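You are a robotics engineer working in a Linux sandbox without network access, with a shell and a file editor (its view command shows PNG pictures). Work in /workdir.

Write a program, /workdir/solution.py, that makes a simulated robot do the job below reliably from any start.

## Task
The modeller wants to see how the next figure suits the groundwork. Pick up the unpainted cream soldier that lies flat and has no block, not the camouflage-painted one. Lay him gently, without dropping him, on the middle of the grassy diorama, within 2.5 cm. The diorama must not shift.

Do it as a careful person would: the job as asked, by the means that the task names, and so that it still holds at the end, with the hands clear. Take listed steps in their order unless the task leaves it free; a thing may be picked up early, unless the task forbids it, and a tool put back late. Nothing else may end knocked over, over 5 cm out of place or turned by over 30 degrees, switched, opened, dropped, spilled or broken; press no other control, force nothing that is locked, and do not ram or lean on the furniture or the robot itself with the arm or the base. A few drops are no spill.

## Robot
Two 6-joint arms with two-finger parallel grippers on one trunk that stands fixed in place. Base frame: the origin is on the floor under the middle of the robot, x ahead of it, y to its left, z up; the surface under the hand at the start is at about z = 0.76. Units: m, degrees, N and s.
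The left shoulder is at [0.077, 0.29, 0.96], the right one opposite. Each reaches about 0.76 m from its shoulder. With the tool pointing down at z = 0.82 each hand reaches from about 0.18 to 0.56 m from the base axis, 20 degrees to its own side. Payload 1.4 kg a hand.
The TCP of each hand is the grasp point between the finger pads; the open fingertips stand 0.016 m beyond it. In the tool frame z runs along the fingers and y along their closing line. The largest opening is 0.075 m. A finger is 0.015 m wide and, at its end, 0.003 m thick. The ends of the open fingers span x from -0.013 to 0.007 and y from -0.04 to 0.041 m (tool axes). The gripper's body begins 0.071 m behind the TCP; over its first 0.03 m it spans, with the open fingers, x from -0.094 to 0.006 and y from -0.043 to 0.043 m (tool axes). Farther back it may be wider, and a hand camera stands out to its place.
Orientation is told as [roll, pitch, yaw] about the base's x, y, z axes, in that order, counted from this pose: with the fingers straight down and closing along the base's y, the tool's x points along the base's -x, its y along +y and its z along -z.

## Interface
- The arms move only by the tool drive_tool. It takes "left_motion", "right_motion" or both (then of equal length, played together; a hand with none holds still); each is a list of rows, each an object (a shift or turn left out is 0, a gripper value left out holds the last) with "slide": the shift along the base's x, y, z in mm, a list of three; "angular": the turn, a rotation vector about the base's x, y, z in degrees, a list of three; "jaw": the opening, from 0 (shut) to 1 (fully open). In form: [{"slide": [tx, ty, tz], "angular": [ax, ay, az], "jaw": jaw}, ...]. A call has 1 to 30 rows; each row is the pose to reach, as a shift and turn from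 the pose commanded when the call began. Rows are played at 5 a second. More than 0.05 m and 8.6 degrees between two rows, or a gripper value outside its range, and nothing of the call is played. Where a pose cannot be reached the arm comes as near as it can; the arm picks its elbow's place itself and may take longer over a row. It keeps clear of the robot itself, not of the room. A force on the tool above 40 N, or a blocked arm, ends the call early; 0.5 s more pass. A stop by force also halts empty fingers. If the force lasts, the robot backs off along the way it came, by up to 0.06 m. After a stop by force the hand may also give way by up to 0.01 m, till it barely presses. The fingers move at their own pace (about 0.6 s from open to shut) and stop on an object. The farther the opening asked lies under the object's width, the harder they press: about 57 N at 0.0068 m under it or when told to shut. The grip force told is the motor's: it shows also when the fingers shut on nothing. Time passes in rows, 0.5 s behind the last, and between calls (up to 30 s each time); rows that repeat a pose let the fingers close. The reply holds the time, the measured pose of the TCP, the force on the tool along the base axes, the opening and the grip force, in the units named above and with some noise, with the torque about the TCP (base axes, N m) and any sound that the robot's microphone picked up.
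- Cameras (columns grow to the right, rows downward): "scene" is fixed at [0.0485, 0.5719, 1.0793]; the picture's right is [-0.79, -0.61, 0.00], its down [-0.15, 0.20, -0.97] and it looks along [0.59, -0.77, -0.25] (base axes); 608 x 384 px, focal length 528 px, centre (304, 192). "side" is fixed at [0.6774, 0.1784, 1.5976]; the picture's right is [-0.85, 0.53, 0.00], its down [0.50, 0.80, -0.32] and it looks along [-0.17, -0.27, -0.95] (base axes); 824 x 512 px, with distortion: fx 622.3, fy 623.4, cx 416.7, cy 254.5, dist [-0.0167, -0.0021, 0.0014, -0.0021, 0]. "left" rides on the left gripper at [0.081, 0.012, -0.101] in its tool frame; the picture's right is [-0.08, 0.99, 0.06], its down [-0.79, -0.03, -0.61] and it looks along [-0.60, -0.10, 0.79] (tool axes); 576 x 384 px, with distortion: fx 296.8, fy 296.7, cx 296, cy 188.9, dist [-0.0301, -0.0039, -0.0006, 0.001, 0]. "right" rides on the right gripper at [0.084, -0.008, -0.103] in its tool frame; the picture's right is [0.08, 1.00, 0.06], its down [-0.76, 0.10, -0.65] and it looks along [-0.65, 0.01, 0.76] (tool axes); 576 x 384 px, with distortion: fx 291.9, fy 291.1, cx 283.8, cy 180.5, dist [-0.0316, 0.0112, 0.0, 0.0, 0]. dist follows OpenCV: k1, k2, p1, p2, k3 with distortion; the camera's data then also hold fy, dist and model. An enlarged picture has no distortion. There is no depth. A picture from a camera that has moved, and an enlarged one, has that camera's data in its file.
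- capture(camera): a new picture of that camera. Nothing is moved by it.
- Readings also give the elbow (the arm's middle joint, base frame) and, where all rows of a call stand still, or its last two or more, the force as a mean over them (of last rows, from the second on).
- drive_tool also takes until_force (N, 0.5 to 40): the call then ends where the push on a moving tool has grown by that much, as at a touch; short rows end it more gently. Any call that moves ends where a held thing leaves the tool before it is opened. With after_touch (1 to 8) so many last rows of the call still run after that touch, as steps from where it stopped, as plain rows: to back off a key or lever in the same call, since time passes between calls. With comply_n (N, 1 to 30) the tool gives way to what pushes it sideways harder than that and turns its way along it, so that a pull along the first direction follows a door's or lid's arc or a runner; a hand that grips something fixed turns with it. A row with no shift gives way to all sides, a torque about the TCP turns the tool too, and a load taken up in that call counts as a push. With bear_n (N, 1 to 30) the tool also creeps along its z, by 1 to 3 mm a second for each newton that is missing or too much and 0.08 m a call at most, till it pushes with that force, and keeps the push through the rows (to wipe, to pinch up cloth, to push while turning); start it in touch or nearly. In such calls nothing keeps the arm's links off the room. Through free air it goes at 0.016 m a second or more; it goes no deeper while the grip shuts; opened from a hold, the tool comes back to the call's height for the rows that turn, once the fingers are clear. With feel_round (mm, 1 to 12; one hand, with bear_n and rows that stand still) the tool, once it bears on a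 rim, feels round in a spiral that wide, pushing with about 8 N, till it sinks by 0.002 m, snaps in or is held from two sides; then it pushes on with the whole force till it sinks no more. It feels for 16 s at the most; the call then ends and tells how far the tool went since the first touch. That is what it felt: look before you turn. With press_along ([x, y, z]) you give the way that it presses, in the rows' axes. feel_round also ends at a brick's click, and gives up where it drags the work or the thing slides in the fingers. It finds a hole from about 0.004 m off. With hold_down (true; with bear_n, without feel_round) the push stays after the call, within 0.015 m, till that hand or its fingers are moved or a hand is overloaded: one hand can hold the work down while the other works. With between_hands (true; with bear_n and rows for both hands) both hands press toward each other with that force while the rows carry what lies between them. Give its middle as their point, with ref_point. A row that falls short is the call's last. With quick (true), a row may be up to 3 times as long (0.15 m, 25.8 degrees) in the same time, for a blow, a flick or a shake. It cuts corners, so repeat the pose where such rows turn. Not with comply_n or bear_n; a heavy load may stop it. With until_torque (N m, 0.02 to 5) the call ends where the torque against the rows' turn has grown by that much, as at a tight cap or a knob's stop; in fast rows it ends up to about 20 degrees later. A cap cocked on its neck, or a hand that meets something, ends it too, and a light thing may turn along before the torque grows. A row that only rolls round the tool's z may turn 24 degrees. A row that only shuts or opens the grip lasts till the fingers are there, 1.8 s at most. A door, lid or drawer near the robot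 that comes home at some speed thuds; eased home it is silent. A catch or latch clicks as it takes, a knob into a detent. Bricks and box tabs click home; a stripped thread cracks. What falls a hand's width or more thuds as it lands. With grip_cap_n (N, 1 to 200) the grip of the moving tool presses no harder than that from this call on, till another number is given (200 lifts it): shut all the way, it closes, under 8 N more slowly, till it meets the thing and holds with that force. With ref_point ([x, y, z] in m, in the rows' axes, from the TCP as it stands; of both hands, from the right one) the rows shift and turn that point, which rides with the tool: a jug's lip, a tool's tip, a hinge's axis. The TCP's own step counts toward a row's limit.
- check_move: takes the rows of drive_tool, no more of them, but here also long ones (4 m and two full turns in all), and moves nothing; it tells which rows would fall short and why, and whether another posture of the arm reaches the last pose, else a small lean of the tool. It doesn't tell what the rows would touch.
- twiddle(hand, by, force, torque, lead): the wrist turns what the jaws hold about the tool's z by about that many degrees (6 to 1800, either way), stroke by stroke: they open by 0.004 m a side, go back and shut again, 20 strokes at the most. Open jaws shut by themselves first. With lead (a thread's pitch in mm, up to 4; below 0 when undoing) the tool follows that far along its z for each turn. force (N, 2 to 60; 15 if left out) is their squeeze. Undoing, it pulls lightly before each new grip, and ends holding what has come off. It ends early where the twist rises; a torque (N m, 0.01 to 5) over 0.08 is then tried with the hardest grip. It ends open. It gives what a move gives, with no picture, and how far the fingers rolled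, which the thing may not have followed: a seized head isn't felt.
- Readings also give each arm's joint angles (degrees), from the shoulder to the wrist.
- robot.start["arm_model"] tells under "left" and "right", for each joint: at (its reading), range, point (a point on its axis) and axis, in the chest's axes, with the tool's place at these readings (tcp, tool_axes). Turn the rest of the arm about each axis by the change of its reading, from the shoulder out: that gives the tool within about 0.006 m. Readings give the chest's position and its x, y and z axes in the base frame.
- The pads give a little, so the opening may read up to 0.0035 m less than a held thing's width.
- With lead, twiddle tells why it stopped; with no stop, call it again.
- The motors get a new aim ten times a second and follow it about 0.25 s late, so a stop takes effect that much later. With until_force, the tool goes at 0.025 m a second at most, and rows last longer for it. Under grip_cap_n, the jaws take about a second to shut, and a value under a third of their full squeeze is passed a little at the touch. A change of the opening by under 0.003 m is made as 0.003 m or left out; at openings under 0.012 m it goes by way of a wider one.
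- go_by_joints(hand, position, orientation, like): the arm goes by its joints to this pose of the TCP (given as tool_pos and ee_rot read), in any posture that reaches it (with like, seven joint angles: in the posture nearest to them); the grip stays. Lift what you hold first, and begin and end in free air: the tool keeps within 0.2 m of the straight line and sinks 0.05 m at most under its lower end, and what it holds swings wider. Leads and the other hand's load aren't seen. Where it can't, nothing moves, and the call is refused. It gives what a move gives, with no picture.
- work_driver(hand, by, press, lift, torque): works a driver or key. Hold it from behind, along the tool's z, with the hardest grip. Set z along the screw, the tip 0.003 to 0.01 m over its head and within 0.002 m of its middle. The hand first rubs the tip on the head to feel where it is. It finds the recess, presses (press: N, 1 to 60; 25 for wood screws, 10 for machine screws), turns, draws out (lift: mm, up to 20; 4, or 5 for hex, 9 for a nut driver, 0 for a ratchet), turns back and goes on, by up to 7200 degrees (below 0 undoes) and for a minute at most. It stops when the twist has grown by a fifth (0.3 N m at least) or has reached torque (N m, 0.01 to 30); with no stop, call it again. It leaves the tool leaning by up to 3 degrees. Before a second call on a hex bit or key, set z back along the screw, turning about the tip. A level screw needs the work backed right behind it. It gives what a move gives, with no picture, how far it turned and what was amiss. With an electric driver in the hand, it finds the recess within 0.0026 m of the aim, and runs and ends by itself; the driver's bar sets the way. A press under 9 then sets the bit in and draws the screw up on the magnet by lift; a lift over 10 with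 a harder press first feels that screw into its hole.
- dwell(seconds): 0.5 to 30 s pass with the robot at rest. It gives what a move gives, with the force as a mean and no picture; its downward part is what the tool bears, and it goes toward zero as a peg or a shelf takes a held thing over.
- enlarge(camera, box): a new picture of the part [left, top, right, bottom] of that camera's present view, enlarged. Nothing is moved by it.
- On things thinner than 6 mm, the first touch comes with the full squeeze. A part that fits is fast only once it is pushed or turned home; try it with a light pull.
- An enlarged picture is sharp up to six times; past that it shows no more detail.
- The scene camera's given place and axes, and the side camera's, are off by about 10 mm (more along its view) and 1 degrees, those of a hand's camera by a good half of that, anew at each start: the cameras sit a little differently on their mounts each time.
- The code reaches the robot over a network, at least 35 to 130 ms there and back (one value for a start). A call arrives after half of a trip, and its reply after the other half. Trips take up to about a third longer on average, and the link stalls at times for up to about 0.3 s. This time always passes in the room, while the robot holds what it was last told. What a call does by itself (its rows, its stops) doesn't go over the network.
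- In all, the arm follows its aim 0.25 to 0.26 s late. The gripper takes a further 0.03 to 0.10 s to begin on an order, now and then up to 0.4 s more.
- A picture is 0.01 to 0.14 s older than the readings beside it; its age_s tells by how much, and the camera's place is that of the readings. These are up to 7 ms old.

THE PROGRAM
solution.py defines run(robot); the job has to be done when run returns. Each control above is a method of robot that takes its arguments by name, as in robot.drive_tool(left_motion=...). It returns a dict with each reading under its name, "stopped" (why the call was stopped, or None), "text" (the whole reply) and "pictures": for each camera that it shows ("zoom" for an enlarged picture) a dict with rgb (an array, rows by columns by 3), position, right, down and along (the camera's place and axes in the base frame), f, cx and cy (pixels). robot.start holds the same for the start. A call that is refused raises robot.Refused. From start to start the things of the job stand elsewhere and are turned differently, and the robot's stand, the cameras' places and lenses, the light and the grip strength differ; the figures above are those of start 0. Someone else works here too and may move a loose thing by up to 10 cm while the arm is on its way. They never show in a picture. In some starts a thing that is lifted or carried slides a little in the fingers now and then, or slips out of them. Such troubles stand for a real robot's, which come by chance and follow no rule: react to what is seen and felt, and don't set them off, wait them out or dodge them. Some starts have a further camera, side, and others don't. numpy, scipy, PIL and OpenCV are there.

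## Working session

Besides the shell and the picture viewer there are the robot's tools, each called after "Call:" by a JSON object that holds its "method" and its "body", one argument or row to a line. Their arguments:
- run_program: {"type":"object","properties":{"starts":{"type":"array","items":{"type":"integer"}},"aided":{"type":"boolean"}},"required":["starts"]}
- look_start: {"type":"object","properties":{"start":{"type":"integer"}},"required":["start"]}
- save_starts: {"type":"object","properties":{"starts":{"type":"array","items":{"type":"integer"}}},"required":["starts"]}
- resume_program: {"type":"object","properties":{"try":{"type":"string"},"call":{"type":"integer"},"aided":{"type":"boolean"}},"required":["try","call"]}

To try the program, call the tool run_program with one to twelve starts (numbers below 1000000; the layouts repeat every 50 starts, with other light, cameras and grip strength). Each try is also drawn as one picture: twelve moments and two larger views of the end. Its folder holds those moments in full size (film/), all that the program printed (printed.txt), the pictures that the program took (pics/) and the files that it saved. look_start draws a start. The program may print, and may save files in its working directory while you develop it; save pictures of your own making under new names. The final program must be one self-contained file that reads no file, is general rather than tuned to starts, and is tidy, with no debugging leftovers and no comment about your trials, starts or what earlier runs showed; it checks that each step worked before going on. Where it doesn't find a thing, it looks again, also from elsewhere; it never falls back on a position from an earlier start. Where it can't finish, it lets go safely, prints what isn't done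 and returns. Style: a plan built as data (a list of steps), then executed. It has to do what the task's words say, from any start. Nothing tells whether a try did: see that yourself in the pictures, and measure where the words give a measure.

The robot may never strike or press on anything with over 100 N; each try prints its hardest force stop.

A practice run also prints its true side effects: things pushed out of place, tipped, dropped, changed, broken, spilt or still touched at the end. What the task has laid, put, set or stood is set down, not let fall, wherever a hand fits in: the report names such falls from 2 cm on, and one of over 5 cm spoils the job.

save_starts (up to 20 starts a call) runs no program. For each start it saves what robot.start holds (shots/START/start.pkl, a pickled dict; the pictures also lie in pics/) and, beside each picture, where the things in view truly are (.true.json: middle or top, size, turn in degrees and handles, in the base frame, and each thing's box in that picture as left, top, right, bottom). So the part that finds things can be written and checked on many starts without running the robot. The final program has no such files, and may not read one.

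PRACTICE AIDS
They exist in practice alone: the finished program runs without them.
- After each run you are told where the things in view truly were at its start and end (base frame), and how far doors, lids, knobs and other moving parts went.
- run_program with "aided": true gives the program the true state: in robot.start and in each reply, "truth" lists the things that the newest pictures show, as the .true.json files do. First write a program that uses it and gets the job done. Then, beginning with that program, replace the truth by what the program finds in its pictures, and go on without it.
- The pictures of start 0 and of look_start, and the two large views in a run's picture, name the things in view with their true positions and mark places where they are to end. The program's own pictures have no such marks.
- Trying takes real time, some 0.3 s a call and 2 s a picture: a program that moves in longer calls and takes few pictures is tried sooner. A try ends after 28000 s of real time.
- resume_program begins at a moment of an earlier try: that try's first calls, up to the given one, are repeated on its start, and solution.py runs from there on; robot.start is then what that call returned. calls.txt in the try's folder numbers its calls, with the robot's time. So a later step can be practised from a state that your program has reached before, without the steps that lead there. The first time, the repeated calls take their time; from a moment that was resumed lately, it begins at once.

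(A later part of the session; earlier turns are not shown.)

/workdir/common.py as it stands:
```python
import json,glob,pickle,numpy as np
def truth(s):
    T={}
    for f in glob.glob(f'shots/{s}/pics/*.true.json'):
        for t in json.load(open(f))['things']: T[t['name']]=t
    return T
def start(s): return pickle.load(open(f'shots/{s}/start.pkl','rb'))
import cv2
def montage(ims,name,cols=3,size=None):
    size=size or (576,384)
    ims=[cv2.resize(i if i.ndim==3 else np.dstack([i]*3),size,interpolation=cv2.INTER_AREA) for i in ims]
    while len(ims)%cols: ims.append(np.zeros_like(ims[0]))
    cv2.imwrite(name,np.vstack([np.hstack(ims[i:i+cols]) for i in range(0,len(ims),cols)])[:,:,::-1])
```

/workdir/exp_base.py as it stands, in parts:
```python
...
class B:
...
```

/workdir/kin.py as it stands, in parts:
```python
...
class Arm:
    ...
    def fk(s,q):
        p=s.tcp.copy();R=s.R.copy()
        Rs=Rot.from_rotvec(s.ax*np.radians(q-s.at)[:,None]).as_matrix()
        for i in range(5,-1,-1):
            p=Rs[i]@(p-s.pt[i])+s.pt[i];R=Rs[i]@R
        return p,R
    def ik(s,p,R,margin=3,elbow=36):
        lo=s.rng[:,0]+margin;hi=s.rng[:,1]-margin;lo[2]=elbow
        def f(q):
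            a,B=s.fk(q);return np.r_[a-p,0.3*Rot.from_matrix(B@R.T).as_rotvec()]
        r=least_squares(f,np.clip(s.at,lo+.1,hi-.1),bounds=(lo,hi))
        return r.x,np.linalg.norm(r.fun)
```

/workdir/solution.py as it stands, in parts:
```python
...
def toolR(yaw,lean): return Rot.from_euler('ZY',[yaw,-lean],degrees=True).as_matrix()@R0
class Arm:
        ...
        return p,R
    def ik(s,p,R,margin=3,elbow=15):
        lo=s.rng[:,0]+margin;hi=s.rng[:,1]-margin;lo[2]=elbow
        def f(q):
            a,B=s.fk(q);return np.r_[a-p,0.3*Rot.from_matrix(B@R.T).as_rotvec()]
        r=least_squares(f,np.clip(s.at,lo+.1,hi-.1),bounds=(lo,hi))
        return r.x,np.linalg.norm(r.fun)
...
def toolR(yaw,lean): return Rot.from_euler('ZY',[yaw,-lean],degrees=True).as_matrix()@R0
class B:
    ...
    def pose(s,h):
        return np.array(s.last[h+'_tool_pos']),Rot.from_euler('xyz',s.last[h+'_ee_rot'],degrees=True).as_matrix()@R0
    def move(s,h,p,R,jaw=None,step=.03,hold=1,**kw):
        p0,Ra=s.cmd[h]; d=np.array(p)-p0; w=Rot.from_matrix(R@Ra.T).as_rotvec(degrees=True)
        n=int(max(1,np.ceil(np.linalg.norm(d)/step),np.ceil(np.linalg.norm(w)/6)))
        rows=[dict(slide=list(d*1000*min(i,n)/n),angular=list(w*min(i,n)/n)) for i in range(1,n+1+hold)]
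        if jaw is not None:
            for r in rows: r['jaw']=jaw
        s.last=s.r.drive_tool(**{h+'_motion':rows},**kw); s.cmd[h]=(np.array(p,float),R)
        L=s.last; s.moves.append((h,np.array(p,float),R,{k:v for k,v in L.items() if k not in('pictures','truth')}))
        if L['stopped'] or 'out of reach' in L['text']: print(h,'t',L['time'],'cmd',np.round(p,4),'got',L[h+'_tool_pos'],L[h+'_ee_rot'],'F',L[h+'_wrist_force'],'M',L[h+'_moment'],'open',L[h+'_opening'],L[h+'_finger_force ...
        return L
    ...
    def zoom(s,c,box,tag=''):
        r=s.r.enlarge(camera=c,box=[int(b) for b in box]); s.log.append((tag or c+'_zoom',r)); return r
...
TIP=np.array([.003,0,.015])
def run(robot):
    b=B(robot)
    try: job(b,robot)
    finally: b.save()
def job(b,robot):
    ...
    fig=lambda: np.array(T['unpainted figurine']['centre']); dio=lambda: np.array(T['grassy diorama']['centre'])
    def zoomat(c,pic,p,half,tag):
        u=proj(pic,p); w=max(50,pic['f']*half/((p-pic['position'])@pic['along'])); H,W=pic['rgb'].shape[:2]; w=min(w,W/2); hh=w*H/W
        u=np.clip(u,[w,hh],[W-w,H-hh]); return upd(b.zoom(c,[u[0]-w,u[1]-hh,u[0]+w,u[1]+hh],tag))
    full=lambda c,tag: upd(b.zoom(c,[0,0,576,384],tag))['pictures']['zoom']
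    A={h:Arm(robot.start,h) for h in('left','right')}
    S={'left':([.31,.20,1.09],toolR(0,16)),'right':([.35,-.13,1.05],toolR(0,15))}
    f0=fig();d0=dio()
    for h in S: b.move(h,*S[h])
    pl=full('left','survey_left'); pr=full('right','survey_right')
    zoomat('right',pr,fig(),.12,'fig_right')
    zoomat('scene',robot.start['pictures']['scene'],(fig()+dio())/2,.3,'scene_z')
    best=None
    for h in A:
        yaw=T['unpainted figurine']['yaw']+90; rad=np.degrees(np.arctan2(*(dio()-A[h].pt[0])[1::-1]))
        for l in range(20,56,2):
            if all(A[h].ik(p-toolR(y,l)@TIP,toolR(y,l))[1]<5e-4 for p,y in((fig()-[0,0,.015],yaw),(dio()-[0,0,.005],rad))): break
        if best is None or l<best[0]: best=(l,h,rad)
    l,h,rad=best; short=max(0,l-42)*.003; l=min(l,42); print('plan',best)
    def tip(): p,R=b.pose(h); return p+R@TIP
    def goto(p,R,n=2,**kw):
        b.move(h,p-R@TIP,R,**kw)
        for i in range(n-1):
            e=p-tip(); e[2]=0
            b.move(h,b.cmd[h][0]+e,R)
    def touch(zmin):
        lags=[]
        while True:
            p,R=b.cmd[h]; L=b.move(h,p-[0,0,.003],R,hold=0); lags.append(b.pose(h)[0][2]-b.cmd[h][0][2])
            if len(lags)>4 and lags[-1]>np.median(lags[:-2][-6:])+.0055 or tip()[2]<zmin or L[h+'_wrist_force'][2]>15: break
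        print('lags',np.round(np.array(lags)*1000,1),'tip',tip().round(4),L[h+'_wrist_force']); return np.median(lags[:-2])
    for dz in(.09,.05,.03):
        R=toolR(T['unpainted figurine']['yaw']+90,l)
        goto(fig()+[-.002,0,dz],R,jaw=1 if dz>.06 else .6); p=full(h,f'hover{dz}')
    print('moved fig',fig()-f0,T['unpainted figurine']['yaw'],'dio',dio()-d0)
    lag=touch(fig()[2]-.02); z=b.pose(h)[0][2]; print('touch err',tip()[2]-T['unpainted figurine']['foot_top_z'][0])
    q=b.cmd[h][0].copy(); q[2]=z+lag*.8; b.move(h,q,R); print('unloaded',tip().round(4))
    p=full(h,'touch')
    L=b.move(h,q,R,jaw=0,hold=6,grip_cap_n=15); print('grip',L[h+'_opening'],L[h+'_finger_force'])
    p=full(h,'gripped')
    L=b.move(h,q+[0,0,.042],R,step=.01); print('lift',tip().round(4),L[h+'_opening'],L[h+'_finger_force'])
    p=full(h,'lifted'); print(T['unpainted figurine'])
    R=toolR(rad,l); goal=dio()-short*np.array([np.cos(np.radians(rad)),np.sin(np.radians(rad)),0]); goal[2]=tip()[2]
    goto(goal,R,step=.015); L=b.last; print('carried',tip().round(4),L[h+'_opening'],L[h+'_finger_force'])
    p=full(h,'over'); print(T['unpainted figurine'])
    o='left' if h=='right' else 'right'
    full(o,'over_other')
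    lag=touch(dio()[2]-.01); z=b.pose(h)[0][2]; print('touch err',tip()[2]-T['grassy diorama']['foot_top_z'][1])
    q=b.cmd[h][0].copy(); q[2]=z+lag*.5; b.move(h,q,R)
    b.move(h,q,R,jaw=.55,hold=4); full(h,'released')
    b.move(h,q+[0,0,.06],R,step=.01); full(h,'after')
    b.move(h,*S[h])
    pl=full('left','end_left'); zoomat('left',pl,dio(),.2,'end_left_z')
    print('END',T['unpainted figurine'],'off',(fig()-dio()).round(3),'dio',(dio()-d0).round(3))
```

View /workdir/v/a.png

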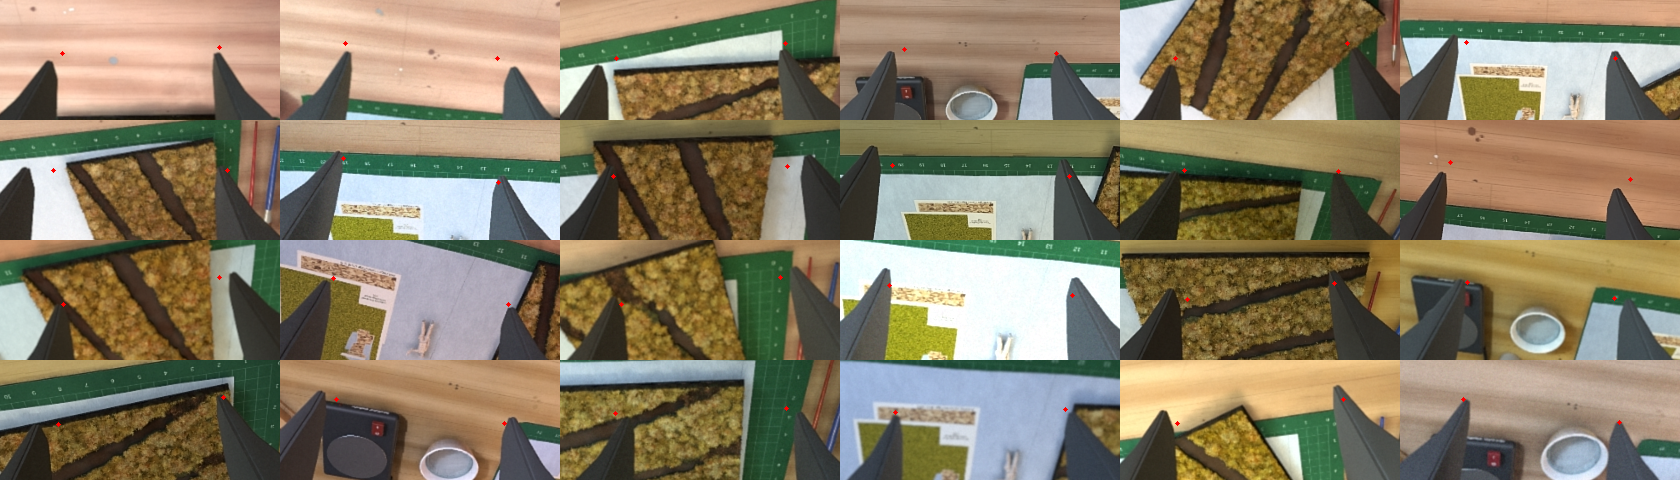

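```bash
cd /workdir; python - <<'E'
s=open('solution.py').read().replace('elbow=15','elbow=36')
s=s.replace("""    for h in S: b.move(h,*S[h])
""","""    for h,y in(('left',.2),('right',-.2)):
        b.move(h,[.25,y,.93],toolR(0,-5),jaw=0,hold=3); box=[118,80,458,307]
        b.zoom(h,box,'shut_'+h); b.move(h,*b.cmd[h],jaw=1,hold=2); b.zoom(h,box,'open_'+h)
    for h in S: b.move(h,*S[h])
""")
s=s.replace("zoomat('scene',robot.start['pictures']['scene'],(fig()+dio())/2,.3,'scene_z')","zoomat('left',pl,dio(),.22,'dio_left')")
s=s.replace("(fig()-[0,0,.015],yaw),(dio()-[0,0,.005],rad)","(fig()+[0,0,.035],yaw),(dio()+[0,0,.035],rad)")
s=s.replace("goto(fig()+[-.002,0,dz],R,jaw=1 if dz>.06 else .6)","goto(fig()+[-.002-.03*(dz>.06),0,dz],R,jaw=1 if dz>.06 else .7)")
s=s.replace("for dz in(.09,.05,.03)","for dz in(.09,.035)")
s=s.replace("    def tip():","""    if h=='left': b.move('right',[.30,-.30,1.08],toolR(50,32))
    def tip():""")
s=s.replace("; full(h,'released')","").replace("    p=full(h,'gripped')\n","").replace("    full(o,'over_other')\n","")
s=s.replace("p=full(h,'lifted'); print(T['unpainted figurine'])","p=full(h,'lifted'); full('left' if h=='right' else 'right','lifted_other'); print(fig())").replace("print(T['unpainted figurine'])","print(fig())")
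s=s.replace("b.cmd[h]=x","").replace("s.cmd[h]=(np.array(p,float),R)\n","s.cmd[h]=(np.array(p,float),R)\n        if s.last['stopped'] or 'out of reach' in s.last['text']: s.cmd[h]=s.pose(h)\n")
s=s.replace("def run(robot):","""import builtins
def print(*a):
    with open('out.txt','a') as f: builtins.print(*a,file=f)
def run(robot):""")
open('solution.py','w').write(s); open('collect.py','w').write(s)
E
```

```text
(no output)
```

Call:
{"method": "run_program", "body": {
  "starts": [102,104,108,114,128,137,119,145],
  "aided": true
}}

```text
start 102: the program ran to its end; ended at 79 s after 81 calls; force stops 3, the hardest at 40 N; side effects: none; picture: runs/007_start102/film.png
truly, at the start (base frame, m): unpainted figurine middle [0.553, -0.01, 0.763], turned -81.0 degrees; grassy diorama middle [0.494, 0.21, 0.766], turned 137.0 degrees; water warmer switch middle [0.494, -0.432, 0.777], turned to -7.0 degrees (shut -7.0, open 7.0); decal water dish middle [0.47, -0.33, 0.768], turned -57.0 degrees; water warmer middle [0.546, -0.451, 0.765], turned -84.0 degrees; square beech plinth middle [0.613, -0.575, 0.766], turned -63.0 degrees; red round paint brush middle [0.449, 0.374, 0.758], turned 7.0 degrees; mixing cup middle [0.603, -0.329, 0.773], turned -124.0 degrees; sanding block middle [0.544, -0.708, 0.77], turned 6.0 degrees; blue mop dusting brush middle [0.469, 0.401, 0.759], turned 6.0 degrees; black flat pigment brush middle [0.466, 0.426, 0.758], turned 5.0 degrees; yellow liner brush middle [0.405, 0.468, 0.757], turned -8.0 degrees; wooden stirrer middle [0.659, -0.312, 0.756], turned -46.0 degrees; spray button middle [0.622, -0.774, 0.882], slid to -0.0 (shut 0.0, open 0.003); blue paper towel middle [0.556, 0.033, 0.758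], its own corners [[0.401, 0.293, 0.758], [0.463, -0.255, 0.758], [0.693, -0.229, 0.758], [0.66, 0.323, 0.758]], 100% lying open; primer spray can middle [0.622, -0.774, 0.814], turned -84.0 degrees
truly, at the end (base frame, m): unpainted figurine middle [0.516, 0.196, 0.777], turned -97.0 degrees; grassy diorama middle [0.505, 0.206, 0.766], turned 137.0 degrees; decal water dish middle [0.47, -0.33, 0.768], turned -57.0 degrees; water warmer switch middle [0.494, -0.432, 0.777], turned to -7.0 degrees (shut -7.0, open 7.0); red round paint brush middle [0.449, 0.374, 0.758], turned 7.0 degrees; water warmer middle [0.546, -0.451, 0.765], turned -84.0 degrees; blue mop dusting brush middle [0.469, 0.401, 0.759], turned 6.0 degrees; black flat pigment brush middle [0.466, 0.426, 0.758], turned 5.0 degrees; mixing cup middle [0.603, -0.329, 0.773], turned -124.0 degrees; yellow liner brush middle [0.405, 0.468, 0.757], turned -8.0 degrees; blue paper towel middle [0.556, 0.034, 0.758], its own corners [[0.401, 0.294, 0.758], [0.463, -0.254, 0.758], [0.693, -0.229, 0.758], [0.66, 0.323, 0.758]], 100% lying open
truly, parts that move: water warmer switch turns from -7 (shut) to 7 (open) degrees: -7 at the start, -7 to -7 on the way, -7 at the end; spray button slides from 0 (shut) to 3 (open) mm: -0 at the start, -0 to -0 on the way, -0 at the end; tank crew box lid turns from 0 (shut) to 170 (open) degrees: -0 at the start, -0 to -0 on the way, -0 at the end

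start 104: the program ran to its end; ended at 63 s after 66 calls; force stops 0; side effects: none; picture: runs/007_start104/film.png
truly, at the start (base frame, m): unpainted figurine middle [0.57, -0.089, 0.775], turned -83.0 degrees; grassy diorama middle [0.531, 0.082, 0.778], turned 0.0 degrees; sand decal sheet middle [0.567, -0.184, 0.771], its own corners [[0.496, -0.134, 0.771], [0.505, -0.241, 0.771], [0.641, -0.23, 0.771], [0.634, -0.139, 0.771]], 100% lying open; red round paint brush middle [0.503, 0.3, 0.77], turned 5.0 degrees; blue paper towel middle [0.575, -0.046, 0.77], its own corners [[0.429, 0.22, 0.77], [0.472, -0.33, 0.77], [0.703, -0.313, 0.77], [0.689, 0.24, 0.77]], 100% lying open; green decal sheet middle [0.596, -0.193, 0.771], its own corners [[0.517, -0.136, 0.772], [0.526, -0.261, 0.772], [0.675, -0.249, 0.771], [0.666, -0.124, 0.771]], 100% lying open; blue mop dusting brush middle [0.501, 0.325, 0.771], turned 4.0 degrees; black flat pigment brush middle [0.499, 0.35, 0.77], turned 3.0 degrees; decal water dish middle [0.47, -0.407, 0.78], turned -109.0 degrees; yellow liner brush middle [0.497, 0.375, 0.769], turned 4.0 degrees; camouflaged figurine middle [0.657, -0.104, 0.802], turned -125.0 degrees; green craft mat middle [0.65, -0.013, 0.768], turned -86.0 degrees; tank crew box lid middle [0.737, -0.136, 0.886], turned to -0.0 degrees (shut 0.0, open 170.0); dark earth jar lid middle [0.723, 0.038, 0.807], turned -79.0 degrees
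truly, at the end (base frame, m): unpainted figurine middle [0.534, 0.077, 0.788], turned -53.0 degrees; grassy diorama middle [0.532, 0.083, 0.778], turned 0.0 degrees; sand decal sheet middle [0.567, -0.184, 0.771], its own corners [[0.496, -0.134, 0.771], [0.505, -0.241, 0.771], [0.641, -0.23, 0.771], [0.634, -0.139, 0.771]], 100% lying open; blue paper towel middle [0.575, -0.046, 0.77], its own corners [[0.429, 0.22, 0.77], [0.472, -0.33, 0.77], [0.703, -0.312, 0.77], [0.689, 0.24, 0.77]], 100% lying open; green decal sheet middle [0.596, -0.193, 0.771], its own corners [[0.517, -0.136, 0.772], [0.527, -0.261, 0.772], [0.675, -0.249, 0.771], [0.665, -0.124, 0.771]], 100% lying open; red round paint brush middle [0.503, 0.3, 0.77], turned 5.0 degrees; camouflaged figurine middle [0.657, -0.104, 0.802], turned -125.0 degrees; blue mop dusting brush middle [0.501, 0.325, 0.771], turned 4.0 degrees; decal water dish middle [0.47, -0.407, 0.78], turned -109.0 degrees; black flat pigment brush middle [0.499, 0.35, 0.77], turned 3.0 degrees; yellow liner brush middle [0.497, 0.375, 0.769], turned 4.0 degrees; tank crew box lid middle [0.737, -0.136, 0.886], turned to -0.0 degrees (shut 0.0, open 170.0); green craft mat middle [0.65, -0.013, 0.768], turned -86.0 degrees
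truly, parts that move: tank crew box lid turns from 0 (shut) to 170 (open) degrees: -0 at the start, -0 to -0 on the way, -0 at the end; tank barrel turns from 0 (shut) to 20 (open) degrees: -0 at the start, -0 to -0 on the way, -0 at the end; water warmer switch turns from -7 (shut) to 7 (open) degrees: -7 at the start, -7 to -7 on the way, -7 at the end; right turret hatch turns from 0 (shut) to 110 (open) degrees: -0 at the start, -0 to -0 on the way, -0 at the end; tank turret turns from 0 (shut) to 90 (open) degrees: -0 at the start, -0 to -0 on the way, -0 at the end; left turret hatch turns from 0 (shut) to 110 (open) degrees: -0 at the start, -0 to -0 on the way, -0 at the end

start 108: the program ran to its end; ended at 61 s after 60 calls; force stops 0; side effects: none; picture: runs/007_start108/film.png
truly, at the start (base frame, m): unpainted figurine middle [0.526, -0.189, 0.767], turned -90.0 degrees; grassy diorama middle [0.47, 0.06, 0.769], turned -94.0 degrees; sand decal sheet middle [0.51, -0.282, 0.762], its own corners [[0.447, -0.224, 0.762], [0.441, -0.331, 0.762], [0.578, -0.338, 0.762], [0.583, -0.246, 0.762]], 100% lying open; red round paint brush middle [0.509, 0.206, 0.761], turned -2.0 degrees; blue paper towel middle [0.535, -0.146, 0.762], its own corners [[0.425, 0.136, 0.762], [0.397, -0.415, 0.762], [0.628, -0.427, 0.762], [0.685, 0.123, 0.762]], 100% lying open; green decal sheet middle [0.537, -0.295, 0.762], its own corners [[0.466, -0.228, 0.763], [0.46, -0.354, 0.763], [0.609, -0.361, 0.763], [0.616, -0.236, 0.763]], 100% lying open; blue mop dusting brush middle [0.514, 0.249, 0.763], turned -12.0 degrees; camouflaged figurine middle [0.61, -0.214, 0.793], turned -132.0 degrees; black flat pigment brush middle [0.538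, 0.281, 0.762], turned -10.0 degrees; green craft mat middle [0.615, -0.124, 0.76], turned -93.0 degrees; yellow liner brush middle [0.506, 0.345, 0.761], turned -28.0 degrees; tank crew box lid middle [0.685, -0.257, 0.873], turned to -0.0 degrees (shut 0.0, open 170.0); decal water dish middle [0.447, -0.489, 0.772], turned -61.0 degrees; rust jar lid middle [0.682, -0.168, 0.798], turned -91.0 degrees; tank crew box middle [0.686, -0.257, 0.817], turned -108.0 degrees; dry mud jar lid middle [0.689, -0.129, 0.798], turned -96.0 degrees
truly, at the end (base frame, m): unpainted figurine middle [0.471, 0.052, 0.781], turned -52.0 degrees; grassy diorama middle [0.47, 0.06, 0.769], turned -94.0 degrees; blue paper towel middle [0.535, -0.146, 0.762], its own corners [[0.425, 0.136, 0.762], [0.397, -0.415, 0.762], [0.628, -0.427, 0.762], [0.685, 0.122, 0.762]], 100% lying open; sand decal sheet middle [0.51, -0.282, 0.762], its own corners [[0.446, -0.224, 0.762], [0.441, -0.331, 0.762], [0.578, -0.337, 0.762], [0.582, -0.246, 0.762]], 100% lying open; camouflaged figurine middle [0.61, -0.214, 0.793], turned -132.0 degrees; green decal sheet middle [0.537, -0.295, 0.762], its own corners [[0.466, -0.228, 0.763], [0.46, -0.354, 0.763], [0.609, -0.361, 0.763], [0.615, -0.235, 0.763]], 100% lying open; green craft mat middle [0.615, -0.124, 0.76], turned -93.0 degrees; red round paint brush middle [0.509, 0.206, 0.761], turned -2.0 degrees; tank crew box lid middle [0.685, -0.257, 0.873], turned to -0.0 degrees (shut 0.0, open 170.0); blue mop dusting brush middle [0.514, 0.249, 0.763], turned -12.0 degrees; black flat pigment brush middle [0.538, 0.281, 0.762], turned -10.0 degrees; yellow liner brush middle [0.506, 0.345, 0.761], turned -28.0 degrees; rust jar lid middle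 [0.682, -0.168, 0.798], turned -91.0 degrees; dry mud jar lid middle [0.689, -0.129, 0.798], turned -96.0 degrees; dark earth jar lid middle [0.693, -0.082, 0.798], turned -86.0 degrees; tank crew box middle [0.686, -0.257, 0.817], turned -108.0 degrees
truly, parts that move: tank crew box lid turns from 0 (shut) to 170 (open) degrees: -0 at the start, -0 to -0 on the way, -0 at the end; right turret hatch turns from 0 (shut) to 110 (open) degrees: -0 at the start, -0 to -0 on the way, -0 at the end; tank turret turns from 0 (shut) to 90 (open) degrees: -0 at the start, -0 to -0 on the way, -0 at the end; water warmer switch turns from -7 (shut) to 7 (open) degrees: -7 at the start, -7 to -7 on the way, -7 at the end

start 114: the program ran to its end; ended at 64 s after 66 calls; force stops 0; side effects: none; picture: runs/007_start114/film.png
truly, at the start (base frame, m): unpainted figurine middle [0.553, -0.047, 0.763], turned -89.0 degrees; grassy diorama middle [0.538, 0.08, 0.766], turned 178.0 degrees; sand decal sheet middle [0.539, -0.14, 0.758], its own corners [[0.474, -0.083, 0.758], [0.47, -0.189, 0.758], [0.607, -0.195, 0.758], [0.61, -0.103, 0.758]], 100% lying open; blue paper towel middle [0.562, -0.004, 0.758], its own corners [[0.449, 0.277, 0.758], [0.427, -0.275, 0.758], [0.658, -0.284, 0.758], [0.709, 0.266, 0.758]], 100% lying open; red round paint brush middle [0.531, 0.348, 0.757], turned -2.0 degrees; decal water dish middle [0.411, -0.358, 0.768], turned -101.0 degrees; green decal sheet middle [0.566, -0.153, 0.759], its own corners [[0.494, -0.086, 0.76], [0.489, -0.212, 0.76], [0.638, -0.218, 0.759], [0.643, -0.092, 0.759]], 100% lying open; blue mop dusting brush middle [0.532, 0.373, 0.759], turned -2.0 degrees; green craft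 mat middle [0.641, 0.02, 0.756], turned -92.0 degrees; camouflaged figurine middle [0.637, -0.071, 0.789], turned -132.0 degrees; black flat pigment brush middle [0.573, 0.407, 0.758], turned 1.0 degrees
truly, at the end (base frame, m): unpainted figurine middle [0.542, 0.08, 0.775], turned -51.0 degrees; grassy diorama middle [0.539, 0.081, 0.766], turned 178.0 degrees; sand decal sheet middle [0.539, -0.14, 0.758], its own corners [[0.474, -0.083, 0.758], [0.47, -0.189, 0.758], [0.607, -0.195, 0.758], [0.61, -0.103, 0.758]], 100% lying open; green decal sheet middle [0.566, -0.153, 0.759], its own corners [[0.494, -0.086, 0.76], [0.489, -0.212, 0.76], [0.638, -0.218, 0.759], [0.643, -0.092, 0.759]], 100% lying open; decal water dish middle [0.411, -0.358, 0.768], turned -101.0 degrees; blue paper towel middle [0.562, -0.004, 0.758], its own corners [[0.449, 0.277, 0.758], [0.427, -0.275, 0.758], [0.658, -0.284, 0.758], [0.709, 0.266, 0.758]], 100% lying open; camouflaged figurine middle [0.637, -0.071, 0.789], turned -132.0 degrees; tank crew box lid middle [0.713, -0.113, 0.868], turned to -0.0 degrees (shut 0.0, open 170.0); water warmer switch middle [0.43, -0.454, 0.777], turned to -7.0 degrees (shut -7.0, open 7.0); red round paint brush middle [0.531, 0.348, 0.757], turned -2.0 degrees; green craft mat middle [0.641, 0.02, 0.756], turned -92.0 degrees; tank crew box middle [0.714, -0.114, 0.813], turned -107.0 degrees; mixing cup middle [0.599, -0.362, 0.773], turned -47.0 degrees; blue mop dusting brush middle [0.532, 0.373, 0.759], turned -2.0 degrees
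truly, parts that move: water warmer switch turns from -7 (shut) to 7 (open) degrees: -7 at the start, -7 to -7 on the way, -7 at the end; tank crew box lid turns from 0 (shut) to 170 (open) degrees: -0 at the start, -0 to -0 on the way, -0 at the end

start 128: the program ran to its end; ended at 54 s after 57 calls; force stops 0; side effects: none; picture: runs/007_start128/film.png
truly, at the start (base frame, m): unpainted figurine middle [0.548, -0.137, 0.764], turned -85.0 degrees; grassy diorama middle [0.509, 0.049, 0.767], turned 149.0 degrees; sand decal sheet middle [0.542, -0.232, 0.76], its own corners [[0.473, -0.18, 0.76], [0.477, -0.287, 0.76], [0.614, -0.28, 0.76], [0.61, -0.189, 0.76]], 100% lying open; blue paper towel middle [0.554, -0.094, 0.759], its own corners [[0.417, 0.176, 0.759], [0.442, -0.375, 0.759], [0.673, -0.365, 0.759], [0.677, 0.188, 0.759]], 100% lying open; green decal sheet middle [0.57, -0.242, 0.76], its own corners [[0.493, -0.182, 0.761], [0.498, -0.308, 0.761], [0.648, -0.301, 0.761], [0.642, -0.175, 0.761]], 100% lying open; red round paint brush middle [0.516, 0.257, 0.759], turned 2.0 degrees; blue mop dusting brush middle [0.492, 0.279, 0.76], turned 3.0 degrees; black flat pigment brush middle [0.491, 0.304, 0.759], turned 2.0 degrees; camouflaged figurine middle [0.634, -0.155, 0.791], turned -127.0 degrees; decal water dish middle [0.429, -0.459, 0.769], turned -37.0 degrees; yellow liner brush middle [0.465, 0.357, 0.758], turned -10.0 degrees; green craft mat middle [0.63, -0.064, 0.757], turned -87.0 degrees; tank crew box lid middle [0.713, -0.19, 0.869], turned to -0.0 degrees (shut 0.0, open 170.0); tank crew box middle [0.715, -0.19, 0.814], turned -102.0 degrees; rust jar lid middle [0.702, -0.102, 0.796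], turned -85.0 degrees; mixing cup middle [0.603, -0.429, 0.774], turned -136.0 degrees
truly, at the end (base frame, m): unpainted figurine middle [0.516, 0.038, 0.778], turned -52.0 degrees; grassy diorama middle [0.509, 0.049, 0.767], turned 149.0 degrees; blue paper towel middle [0.554, -0.094, 0.759], its own corners [[0.417, 0.176, 0.759], [0.442, -0.375, 0.759], [0.673, -0.365, 0.759], [0.677, 0.188, 0.759]], 100% lying open; sand decal sheet middle [0.542, -0.232, 0.76], its own corners [[0.473, -0.18, 0.76], [0.477, -0.287, 0.76], [0.614, -0.28, 0.76], [0.61, -0.189, 0.76]], 100% lying open; green decal sheet middle [0.57, -0.242, 0.76], its own corners [[0.493, -0.182, 0.761], [0.498, -0.308, 0.761], [0.648, -0.301, 0.761], [0.642, -0.175, 0.761]], 100% lying open; camouflaged figurine middle [0.634, -0.155, 0.791], turned -127.0 degrees; black flat pigment brush middle [0.491, 0.304, 0.759], turned 2.0 degrees; blue mop dusting brush middle [0.492, 0.279, 0.76], turned 3.0 degrees; red round paint brush middle [0.516, 0.257, 0.759], turned 2.0 degrees; yellow liner brush middle [0.465, 0.357, 0.758], turned -10.0 degrees; green craft mat middle [0.63, -0.064, 0.757], turned -87.0 degrees; tank crew box lid middle [0.713, -0.19, 0.869], turned to -0.0 degrees (shut 0.0, open 170.0); rust jar lid middle [0.702, -0.102, 0.796], turned -85.0 degrees; right turret hatch middle [0.518, 0.461, 0.825], turned to -0.0 degrees (shut 0.0, open 110.0); decal water dish middle [0.429, -0.459, 0.769], turned -37.0 degrees; tank crew box middle [0.715, -0.19, 0.814], turned -102.0 degrees
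truly, parts that move: tank crew box lid turns from 0 (shut) to 170 (open) degrees: -0 at the start, -0 to -0 on the way, -0 at the end; right turret hatch turns from 0 (shut) to 110 (open) degrees: -0 at the start, -0 to -0 on the way, -0 at the end; tank turret turns from 0 (shut) to 90 (open) degrees: -0 at the start, -0 to -0 on the way, -0 at the end; left turret hatch turns from 0 (shut) to 110 (open) degrees: -0 at the start, -0 to -0 on the way, -0 at the end; water warmer switch turns from -7 (shut) to 7 (open) degrees: -7 at the start, -7 to -7 on the way, -7 at the end

start 137: the program ran to its end; ended at 71 s after 69 calls; force stops 0; side effects: none; picture: runs/007_start137/film.png
truly, at the start (base frame, m): unpainted figurine middle [0.581, -0.001, 0.762], turned -81.0 degrees; grassy diorama middle [0.513, 0.268, 0.765], turned -175.0 degrees; sand decal sheet middle [0.581, -0.096, 0.757], its own corners [[0.508, -0.048, 0.757], [0.52, -0.154, 0.757], [0.656, -0.14, 0.757], [0.646, -0.049, 0.757]], 100% lying open; blue paper towel middle [0.584, 0.043, 0.757], its own corners [[0.43, 0.304, 0.757], [0.49, -0.245, 0.757], [0.72, -0.22, 0.757], [0.689, 0.332, 0.757]], 100% lying open; green decal sheet middle [0.609, -0.104, 0.758], its own corners [[0.529, -0.049, 0.759], [0.542, -0.174, 0.759], [0.691, -0.158, 0.758], [0.677, -0.033, 0.758]], 100% lying open; red round paint brush middle [0.502, 0.386, 0.756], turned 7.0 degrees; black flat pigment brush middle [0.478, 0.432, 0.757], turned 9.0 degrees; blue mop dusting brush middle [0.499, 0.411, 0.758], turned 6.0 degrees; decal water dish middle [0.522, -0.329, 0.767], turned -90.0 degrees; camouflaged figurine middle [0.668, -0.013, 0.788], turned -123.0 degrees; yellow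 liner brush middle [0.495, 0.484, 0.756], turned -3.0 degrees; green craft mat middle [0.659, 0.077, 0.755], turned -84.0 degrees; mixing cup middle [0.637, -0.306, 0.772], turned -51.0 degrees; tank crew box lid middle [0.749, -0.043, 0.867], turned to -0.0 degrees (shut 0.0, open 170.0); water warmer switch middle [0.52, -0.422, 0.776], turned to -7.0 degrees (shut -7.0, open 7.0); tank crew box middle [0.751, -0.043, 0.812], turned -98.0 degrees
truly, at the end (base frame, m): unpainted figurine middle [0.525, 0.261, 0.776], turned -93.0 degrees; grassy diorama middle [0.515, 0.268, 0.765], turned -175.0 degrees; decal water dish middle [0.522, -0.329, 0.767], turned -90.0 degrees; water warmer switch middle [0.52, -0.422, 0.776], turned to -7.0 degrees (shut -7.0, open 7.0); red round paint brush middle [0.502, 0.386, 0.756], turned 7.0 degrees; water warmer middle [0.571, -0.442, 0.763], turned -84.0 degrees; black flat pigment brush middle [0.478, 0.432, 0.757], turned 9.0 degrees; blue mop dusting brush middle [0.499, 0.411, 0.758], turned 6.0 degrees
truly, parts that move: tank crew box lid turns from 0 (shut) to 170 (open) degrees: -0 at the start, -0 to -0 on the way, -0 at the end; water warmer switch turns from -7 (shut) to 7 (open) degrees: -7 at the start, -7 to -7 on the way, -7 at the end

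start 119: the program ran to its end; ended at 58 s after 56 calls; force stops 0; side effects: none; picture: runs/007_start119/film.png
truly, at the start (base frame, m): unpainted figurine middle [0.587, -0.08, 0.771], turned -83.0 degrees; grassy diorama middle [0.561, 0.106, 0.775], turned -103.0 degrees; red round paint brush middle [0.524, 0.309, 0.766], turned 4.0 degrees; blue mop dusting brush middle [0.498, 0.328, 0.768], turned 7.0 degrees; black flat pigment brush middle [0.52, 0.359, 0.767], turned 3.0 degrees; yellow liner brush middle [0.494, 0.404, 0.766], turned -5.0 degrees; sand decal sheet middle [0.583, -0.175, 0.767], its own corners [[0.513, -0.125, 0.767], [0.52, -0.231, 0.767], [0.657, -0.222, 0.767], [0.651, -0.131, 0.767]], 100% lying open; blue paper towel middle [0.592, -0.037, 0.767], its own corners [[0.449, 0.23, 0.767], [0.487, -0.321, 0.767], [0.717, -0.305, 0.767], [0.709, 0.248, 0.767]], 100% lying open; decal water dish middle [0.5, -0.397, 0.777], turned -72.0 degrees; green decal sheet middle [0.611, -0.185, 0.768], its own corners [[0.533, -0.126, 0.769], [0.542, -0.252, 0.768], [0.691, -0.242, 0.768], [0.682, -0.116, 0.768]], 100% lying open; green craft mat middle [0.668, -0.005, 0.765], turned -86.0 degrees; camouflaged figurine middle [0.674, -0.096, 0.798], turned -126.0 degrees; right turret hatch middle [0.604, 0.498, 0.832], turned to -0.0 degrees (shut 0.0, open 110.0); dark earth jar lid middle [0.741, 0.045, 0.803], turned -79.0 degrees; mixing cup middle [0.61, -0.389, 0.782], turned -70.0 degrees; softener cap middle [0.768, 0.116, 0.815], turned -83.0 degrees
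truly, at the end (base frame, m): unpainted figurine middle [0.553, 0.088, 0.785], turned -66.0 degrees; grassy diorama middle [0.562, 0.108, 0.775], turned -103.0 degrees; sand decal sheet middle [0.583, -0.175, 0.767], its own corners [[0.513, -0.124, 0.767], [0.52, -0.231, 0.767], [0.657, -0.222, 0.767], [0.651, -0.13, 0.767]], 100% lying open; green decal sheet middle [0.612, -0.184, 0.768], its own corners [[0.533, -0.126, 0.769], [0.541, -0.251, 0.768], [0.69, -0.242, 0.768], [0.682, -0.116, 0.768]], 100% lying open; blue paper towel middle [0.592, -0.037, 0.767], its own corners [[0.45, 0.23, 0.767], [0.486, -0.32, 0.767], [0.717, -0.305, 0.767], [0.71, 0.248, 0.767]], 100% lying open; decal water dish middle [0.5, -0.397, 0.777], turned -72.0 degrees; blue mop dusting brush middle [0.498, 0.328, 0.768], turned 7.0 degrees; camouflaged figurine middle [0.674, -0.096, 0.798], turned -125.0 degrees; red round paint brush middle [0.524, 0.309, 0.766], turned 4.0 degrees; black flat pigment brush middle [0.52, 0.359, 0.767], turned 3.0 degrees; tank crew box lid middle [0.753, -0.129, 0.885], turned to -0.0 degrees (shut 0.0, open 170.0); yellow liner brush middle [0.494, 0.404, 0.766], turned -5.0 degrees; green craft mat middle [0.668, -0.005, 0.765], turned -86.0 degrees; mixing cup middle [0.61, -0.389, 0.782], turned -70.0 degrees
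truly, parts that move: right turret hatch turns from 0 (shut) to 110 (open) degrees: -0 at the start, -0 to -0 on the way, -0 at the end; water warmer switch turns from -7 (shut) to 7 (open) degrees: -7 at the start, -7 to -7 on the way, -7 at the end; tank crew box lid turns from 0 (shut) to 170 (open) degrees: -0 at the start, -0 to -0 on the way, -0 at the end

start 145: the program ran to its end; ended at 66 s after 66 calls; force stops 0; side effects: none; picture: runs/007_start145/film.png
truly, at the start (base frame, m): unpainted figurine middle [0.532, -0.105, 0.76], turned -84.0 degrees; grassy diorama middle [0.472, 0.094, 0.763], turned -90.0 degrees; water warmer switch middle [0.452, -0.522, 0.774], turned to -7.0 degrees (shut -7.0, open 7.0); red round paint brush middle [0.47, 0.285, 0.755], turned 4.0 degrees; blue mop dusting brush middle [0.468, 0.31, 0.757], turned 4.0 degrees; black flat pigment brush middle [0.466, 0.335, 0.756], turned 3.0 degrees; decal water dish middle [0.437, -0.431, 0.766], turned -77.0 degrees; water warmer middle [0.503, -0.544, 0.762], turned -86.0 degrees; yellow liner brush middle [0.434, 0.395, 0.754], turned -7.0 degrees; square beech plinth middle [0.49, -0.689, 0.763], turned -78.0 degrees; rinsing jar middle [0.62, 0.332, 0.787], turned -92.0 degrees; mixing cup middle [0.557, -0.413, 0.77], turned -50.0 degrees; right turret hatch middle [0.557, 0.501, 0.821], turned to -0.0 degrees (shut 0.0, open 110.0); blue paper towel middle [0.537, -0.061, 0.756], its own corners [[0.395, 0.206, 0.756], [0.43, -0.344, 0.756], [0.661, -0.33, 0.756], [0.655, 0.223, 0.756]], 100% lying open; sanding block middle [0.489, -0.801, 0.767], turned 4.0 degrees; tank barrel middle [0.631, 0.465, 0.809], turned to -0.0 degrees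 (shut 0.0, open 20.0)
truly, at the end (base frame, m): unpainted figurine middle [0.473, 0.094, 0.776], turned -49.0 degrees; grassy diorama middle [0.472, 0.094, 0.763], turned -90.0 degrees; sand decal sheet middle [0.527, -0.199, 0.756], its own corners [[0.457, -0.148, 0.756], [0.463, -0.255, 0.756], [0.6, -0.246, 0.756], [0.594, -0.155, 0.756]], 100% lying open; blue paper towel middle [0.536, -0.061, 0.756], its own corners [[0.395, 0.207, 0.756], [0.43, -0.344, 0.756], [0.661, -0.33, 0.756], [0.655, 0.223, 0.756]], 100% lying open; green decal sheet middle [0.555, -0.209, 0.756], its own corners [[0.477, -0.15, 0.757], [0.485, -0.276, 0.757], [0.634, -0.266, 0.757], [0.626, -0.141, 0.757]], 100% lying open; camouflaged figurine middle [0.618, -0.12, 0.787], turned -126.0 degrees; red round paint brush middle [0.47, 0.285, 0.755], turned 4.0 degrees; blue mop dusting brush middle [0.468, 0.31, 0.757], turned 4.0 degrees; black flat pigment brush middle [0.466, 0.335, 0.756], turned 3.0 degrees; tank crew box lid middle [0.698, -0.154, 0.865], turned to -0.0 degrees (shut 0.0, open 170.0); green craft mat middle [0.613, -0.03, 0.754], turned -86.0 degrees; yellow liner brush middle [0.434, 0.395, 0.754], turned -7.0 degrees; rust jar lid middle [0.685, -0.066, 0.792], turned -84.0 degrees; tank crew box middle [0.7, -0.154, 0.81], turned -101.0 degrees; decal water dish middle [0.437, -0.431, 0.766], turned -77.0 degrees; dry mud jar lid middle [0.687, -0.027, 0.792], turned -89.0 degrees
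truly, parts that move: water warmer switch turns from -7 (shut) to 7 (open) degrees: -7 at the start, -7 to -7 on the way, -7 at the end; right turret hatch turns from 0 (shut) to 110 (open) degrees: -0 at the start, -0 to -0 on the way, -0 at the end; tank barrel turns from 0 (shut) to 20 (open) degrees: -0 at the start, -0 to -0 on the way, -0 at the end; spray button slides from 0 (shut) to 3 (open) mm: -0 at the start, -0 to -0 on the way, -0 at the end; tank crew box lid turns from 0 (shut) to 170 (open) degrees: -0 at the start, -0 to -0 on the way, -0 at the end
```

```bash
cd /workdir; cut -c1-260 runs/007_start102/out.txt; for s in 104 119 137; do echo == $s; grep -v "^\[\|END" runs/007_start$s/out.txt | cut -c1-200; done; grep -h "moved fig" runs/007*/out.txt
```

```text
plan (30, 'left', np.float64(-11.702901480221366))
moved fig [0. 0. 0.] -81.0 dio [0. 0. 0.]
lags [ 5.1  7.1  9.5  9.5 10.4 10.2  8.2  7.7  9.7 11.  10.2  8.8  8.   6.9
  7.3 10.5 13.4 16.1] tip [ 0.5551 -0.0099  0.7602] [0.5, -2.6, 3.3]
touch err 0.0011529475044949056
unloaded [ 0.5526 -0.0078  0.7609]
grip 0.0127 15.6
lift [ 0.5511 -0.0069  0.7982] 0.0127 15.5
[ 0.553 -0.015  0.798]
carried [0.4924 0.2109 0.7924] 0.0127 15.6
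[0.496 0.204 0.798]
left t 60.2 cmd [0.491  0.2118 0.7737] got [0.4947, 0.2095, 0.7858] [0.3, -30.9, -11.7] F [0.4, -0.1, -0.4] M [-0.03, 0.03, -0.02] open 0.0124 14.7 stopped in row 1 (left hand): the force on the tool passed its limit at 40 N (the readings are from after the st
left t 64.3 cmd [0.4947 0.2095 0.7708] got [0.503, 0.2079, 0.7849] [0.3, -32.8, -11.6] F [-2.6, 0.8, 1.6] M [-0.03, -0.07, -0.02] open 0.0124 14.5 stopped in row 1 (left hand): the force on the tool passed its limit at 40 N (the readings are from after the sto
left t 67.6 cmd [0.503  0.2079 0.7729] got [0.5109, 0.2061, 0.7844] [0.0, -34.8, -11.6] F [1.6, 0.1, 0.5] M [0.02, -0.02, 0.0] open 0.0124 14.8 stopped in row 1 (left hand): the force on the tool passed its limit at 40 N (the readings are from after the stop);
lags [-2.2  1.6  3.4  4.3  5.4  5.2  5.3  4.8  5.2  4.9  5.9  8.   0.   3.4
  4.3  6.2  8.7  0.   2.   5.   6.5  0.   2.3  3.8  6.7  9. ] tip [0.5214 0.2043 0.7675] [-4.0, 0.3, 3.7]
touch err -0.005531876537445468
END {'name': 'unpainted figurine', 'centre': [0.516, 0.196, 0.777], 'size': [0.027, 0.009, 0.055], 'yaw': -97.0, 'tilt': 93, 'foot_top_z': [0.77, 0.784]} off [ 0.011 -0.01   0.011] dio [ 0.011 -0.004  0.   ]
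== 104
plan (32, 'right', np.float64(39.018261763893534))
moved fig [0. 0. 0.] -83.0 dio [0. 0. 0.]
lags [ 4.3  7.3  7.2  6.7  8.5  8.5  9.2  8.7  8.6  7.   8.5  7.1  8.6  8.2
  9.6 12.3 15.1] tip [ 0.5749 -0.0852  0.7742] [-0.3, -0.4, 5.0]
touch err 0.0031963918340773834
unloaded [ 0.5734 -0.0852  0.7757]
grip 0.0117 17.2
lift [ 0.5683 -0.0888  0.813 ] 0.0117 17.3
carried [0.5318 0.082  0.8179] 0.0117 17.3
lags [ 7.5 10.3 10.1  9.8  9.9  9.8  7.8  7.5  9.3  8.5 11.2 12.7 16.1] tip [0.5357 0.0861 0.7903] [3.4, 3.6, 2.7]
touch err 0.005286933462971044
== 119
plan (40, 'right', np.float64(39.013687002156466))
moved fig [0. 0. 0.] -83.0 dio [0. 0. 0.]
lags [ 4.9  6.5  6.9  7.2  8.4  9.2  7.5  9.5  9.   7.9 10.1 12.9 15.6] tip [ 0.5927 -0.0775  0.7827] [0.8, 0.6, 3.8]
touch err 0.01573798302351681
unloaded [ 0.591  -0.0783  0.7847]
grip 0.0133 12.0
lift [ 0.5852 -0.0804  0.8183] 0.0133 12.5
carried [0.5588 0.1029 0.8136] 0.0133 12.0
lags [-1.7 -1.8 -2.3 -1.5  0.2  3.3  6.1] tip [0.5599 0.1047 0.8034] [3.7, 4.0, 4.1]
touch err 0.02139382557256364
== 137
plan (36, 'left', np.float64(-4.040671872725942))
moved fig [0. 0. 0.] -81.0 dio [0. 0. 0.]
lags [ 7.   8.   9.5 10.  10.4  7.6  9.7 10.2  9.8 10.3  9.8 10.3 10.4  7.1
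  8.7  9.7  8.  11.  14.2 16.8] tip [ 0.5834 -0.003   0.7539] [-1.2, 0.3, 3.7]
touch err -0.0031307716804138686
unloaded [ 0.5819 -0.0019  0.7548]
grip 0.0107 18.7
lift [0.5784 0.0013 0.7905] 0.0107 18.5
carried [0.5114 0.268  0.7858] 0.0107 18.4
lags [-0.7  3.5  5.6  4.9  5.1  4.9  5.   4.2  4.9  6.7  8.9 11.6] tip [0.5217 0.2671 0.7663] [-1.3, -0.6, 5.3]
touch err -0.005714707738537106
moved fig [0. 0. 0.] -81.0 dio [0. 0. 0.]
moved fig [0. 0. 0.] -83.0 dio [0. 0. 0.]
moved fig [0. 0. 0.] -90.0 dio [0. 0. 0.]
moved fig [0. 0. 0.] -89.0 dio [0. 0. 0.]
moved fig [0. 0. 0.] -83.0 dio [0. 0. 0.]
moved fig [0. 0. 0.] -85.0 dio [0. 0. 0.]
moved fig [0. 0. 0.] -81.0 dio [0. 0. 0.]
moved fig [0. 0. 0.] -84.0 dio [0. 0. 0.]
```

```bash
cd /workdir; grep -h stopped runs/007_start102/out.txt | cut -c150- | head -1; python -c "
from common import *; from kin import *
np.set_printoptions(suppress=True,linewidth=200,precision=2)
def jac(A,q):
    p,R=A.fk(q);J=[]
    for i in range(6):
        d=q.copy();d[i]+=.01;a,B=A.fk(d);J.append(np.r_[a-p,Rot.from_matrix(B@R.T).as_rotvec()]/np.radians(.01))
    return np.array(J).T
for run,h in(('005_start1','right'),('007_start137','left'),('007_start104','right')):
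  M=pickle.load(open(f'runs/{run}/moves.pkl','rb'));L=pickle.load(open(f'runs/{run}/log.pkl','rb'));A=Arm(L[0][1],h)
  X=[];Y=[]
  for hh,p,R,r in M:
    if hh!=h: continue
    qm=np.array(r[h+'_joint angles'])[[0,1,3,4,5,6]]; q=A.ik(p,R,0,15)[0]
    X.append(np.radians(qm-q));Y.append(jac(A,qm).T@np.r_[r[h+'_wrist_force'],r[h+'_moment']])
  X=np.array(X);Y=np.array(Y)
  print(run,[(round(np.polyfit(X[:,i],Y[:,i],1)[0]),round(np.corrcoef(X[:,i],Y[:,i])[0,1],2).item()) for i in range(6)], 'fk err',(A.fk(qm)[0]-r[h+'_tool_pos'])*1000)
M=pickle.load(open(f'runs/007_start102/moves.pkl','rb'))
for h,p,R,r in M[40:56]: print(r['time'],p*1000,r[h+'_tool_pos'],r[h+'_wrist_force'],r[h+'_opening'],r[h+'_finger_force'],bool(r['stopped']), [l for l in r['text'].split('\n') if 'sound' in l or 'heard' in l])
ims=[]
for s in (102,104,108,114,128,137,119,145):
  L=dict(pickle.load(open(f'runs/007_start{s}/log.pkl','rb')))
  ims+=[L[k]['pictures']['zoom']['rgb'] for k in('open_right','survey_left','fig_right','hover0.035','over','end_left_z')]
montage(ims,'v/a.png',6,(300,200))
"
```

```text
topped in row 1 (left hand): the force on the tool passed its limit at 40 N (the readings are from after the stop); the commanded pose is now the measured one []
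005_start1 [(46, 0.46), (29, 0.31), (131, 0.76), (-48, -0.45), (-6, -0.31), (9, 0.53)] fk err [ 0.08 -0.62  0.01]
007_start137 [(73, 0.44), (45, 0.5), (48, 0.36), (7, 0.09), (-20, -0.44), (6, 0.18)] fk err [-0.05  0.08 -0.19]
007_start104 [(28, 0.18), (43, 0.49), (75, 0.64), (-39, -0.38), (-2, -0.07), (6, 0.29)] fk err [-0.55  0.3  -0.  ]
55.4 [491.03 211.84 791.66] [0.4937, 0.2108, 0.797] [-3.1, 1.1, 3.3] 0.0127 15.2 False []
56.2 [491.03 211.84 788.66] [0.4931, 0.2108, 0.7935] [-0.4, -1.2, 2.3] 0.0127 15.3 False []
57.0 [491.03 211.84 785.66] [0.4935, 0.2109, 0.7909] [0.0, -0.2, 1.5] 0.0127 15.2 False []
57.7 [491.03 211.84 782.66] [0.4922, 0.2112, 0.7876] [0.3, -1.3, 2.4] 0.0127 15.0 False []
58.5 [491.03 211.84 779.66] [0.4935, 0.2109, 0.7856] [0.3, -1.0, 2.6] 0.0124 14.9 False []
59.3 [491.03 211.84 776.66] [0.4948, 0.2107, 0.7847] [0.9, -0.3, 2.5] 0.0124 15.4 False []
60.2 [491.03 211.84 773.66] [0.4947, 0.2095, 0.7858] [0.4, -0.1, -0.4] 0.0124 14.7 True []
60.9 [494.7 209.5 782.8] [0.4968, 0.2097, 0.7862] [-1.2, -0.2, 1.9] 0.0124 14.6 False []
61.7 [494.7 209.5 779.8] [0.498, 0.2089, 0.7841] [-0.7, -0.4, 1.6] 0.0124 14.7 False []
62.6 [494.7 209.5 776.8] [0.4995, 0.2084, 0.783] [0.1, -0.2, 3.7] 0.0127 16.8 False []
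63.4 [494.7 209.5 773.8] [0.5022, 0.2088, 0.7825] [1.0, 0.3, 2.9] 0.0124 14.8 False []
64.3 [494.7 209.5 770.8] [0.503, 0.2079, 0.7849] [-2.6, 0.8, 1.6] 0.0124 14.5 True []
65.2 [503.  207.9 781.9] [0.5042, 0.2084, 0.7839] [2.0, -0.3, 1.6] 0.0124 14.6 False []
66.0 [503.  207.9 778.9] [0.5075, 0.2073, 0.7839] [-0.4, 0.3, 2.2] 0.0124 13.9 False []
66.8 [503.  207.9 775.9] [0.508, 0.2071, 0.7824] [-0.4, 0.1, 2.6] 0.0124 13.7 False []
67.6 [503.  207.9 772.9] [0.5109, 0.2061, 0.7844] [1.6, 0.1, 0.5] 0.0124 14.8 True []
```

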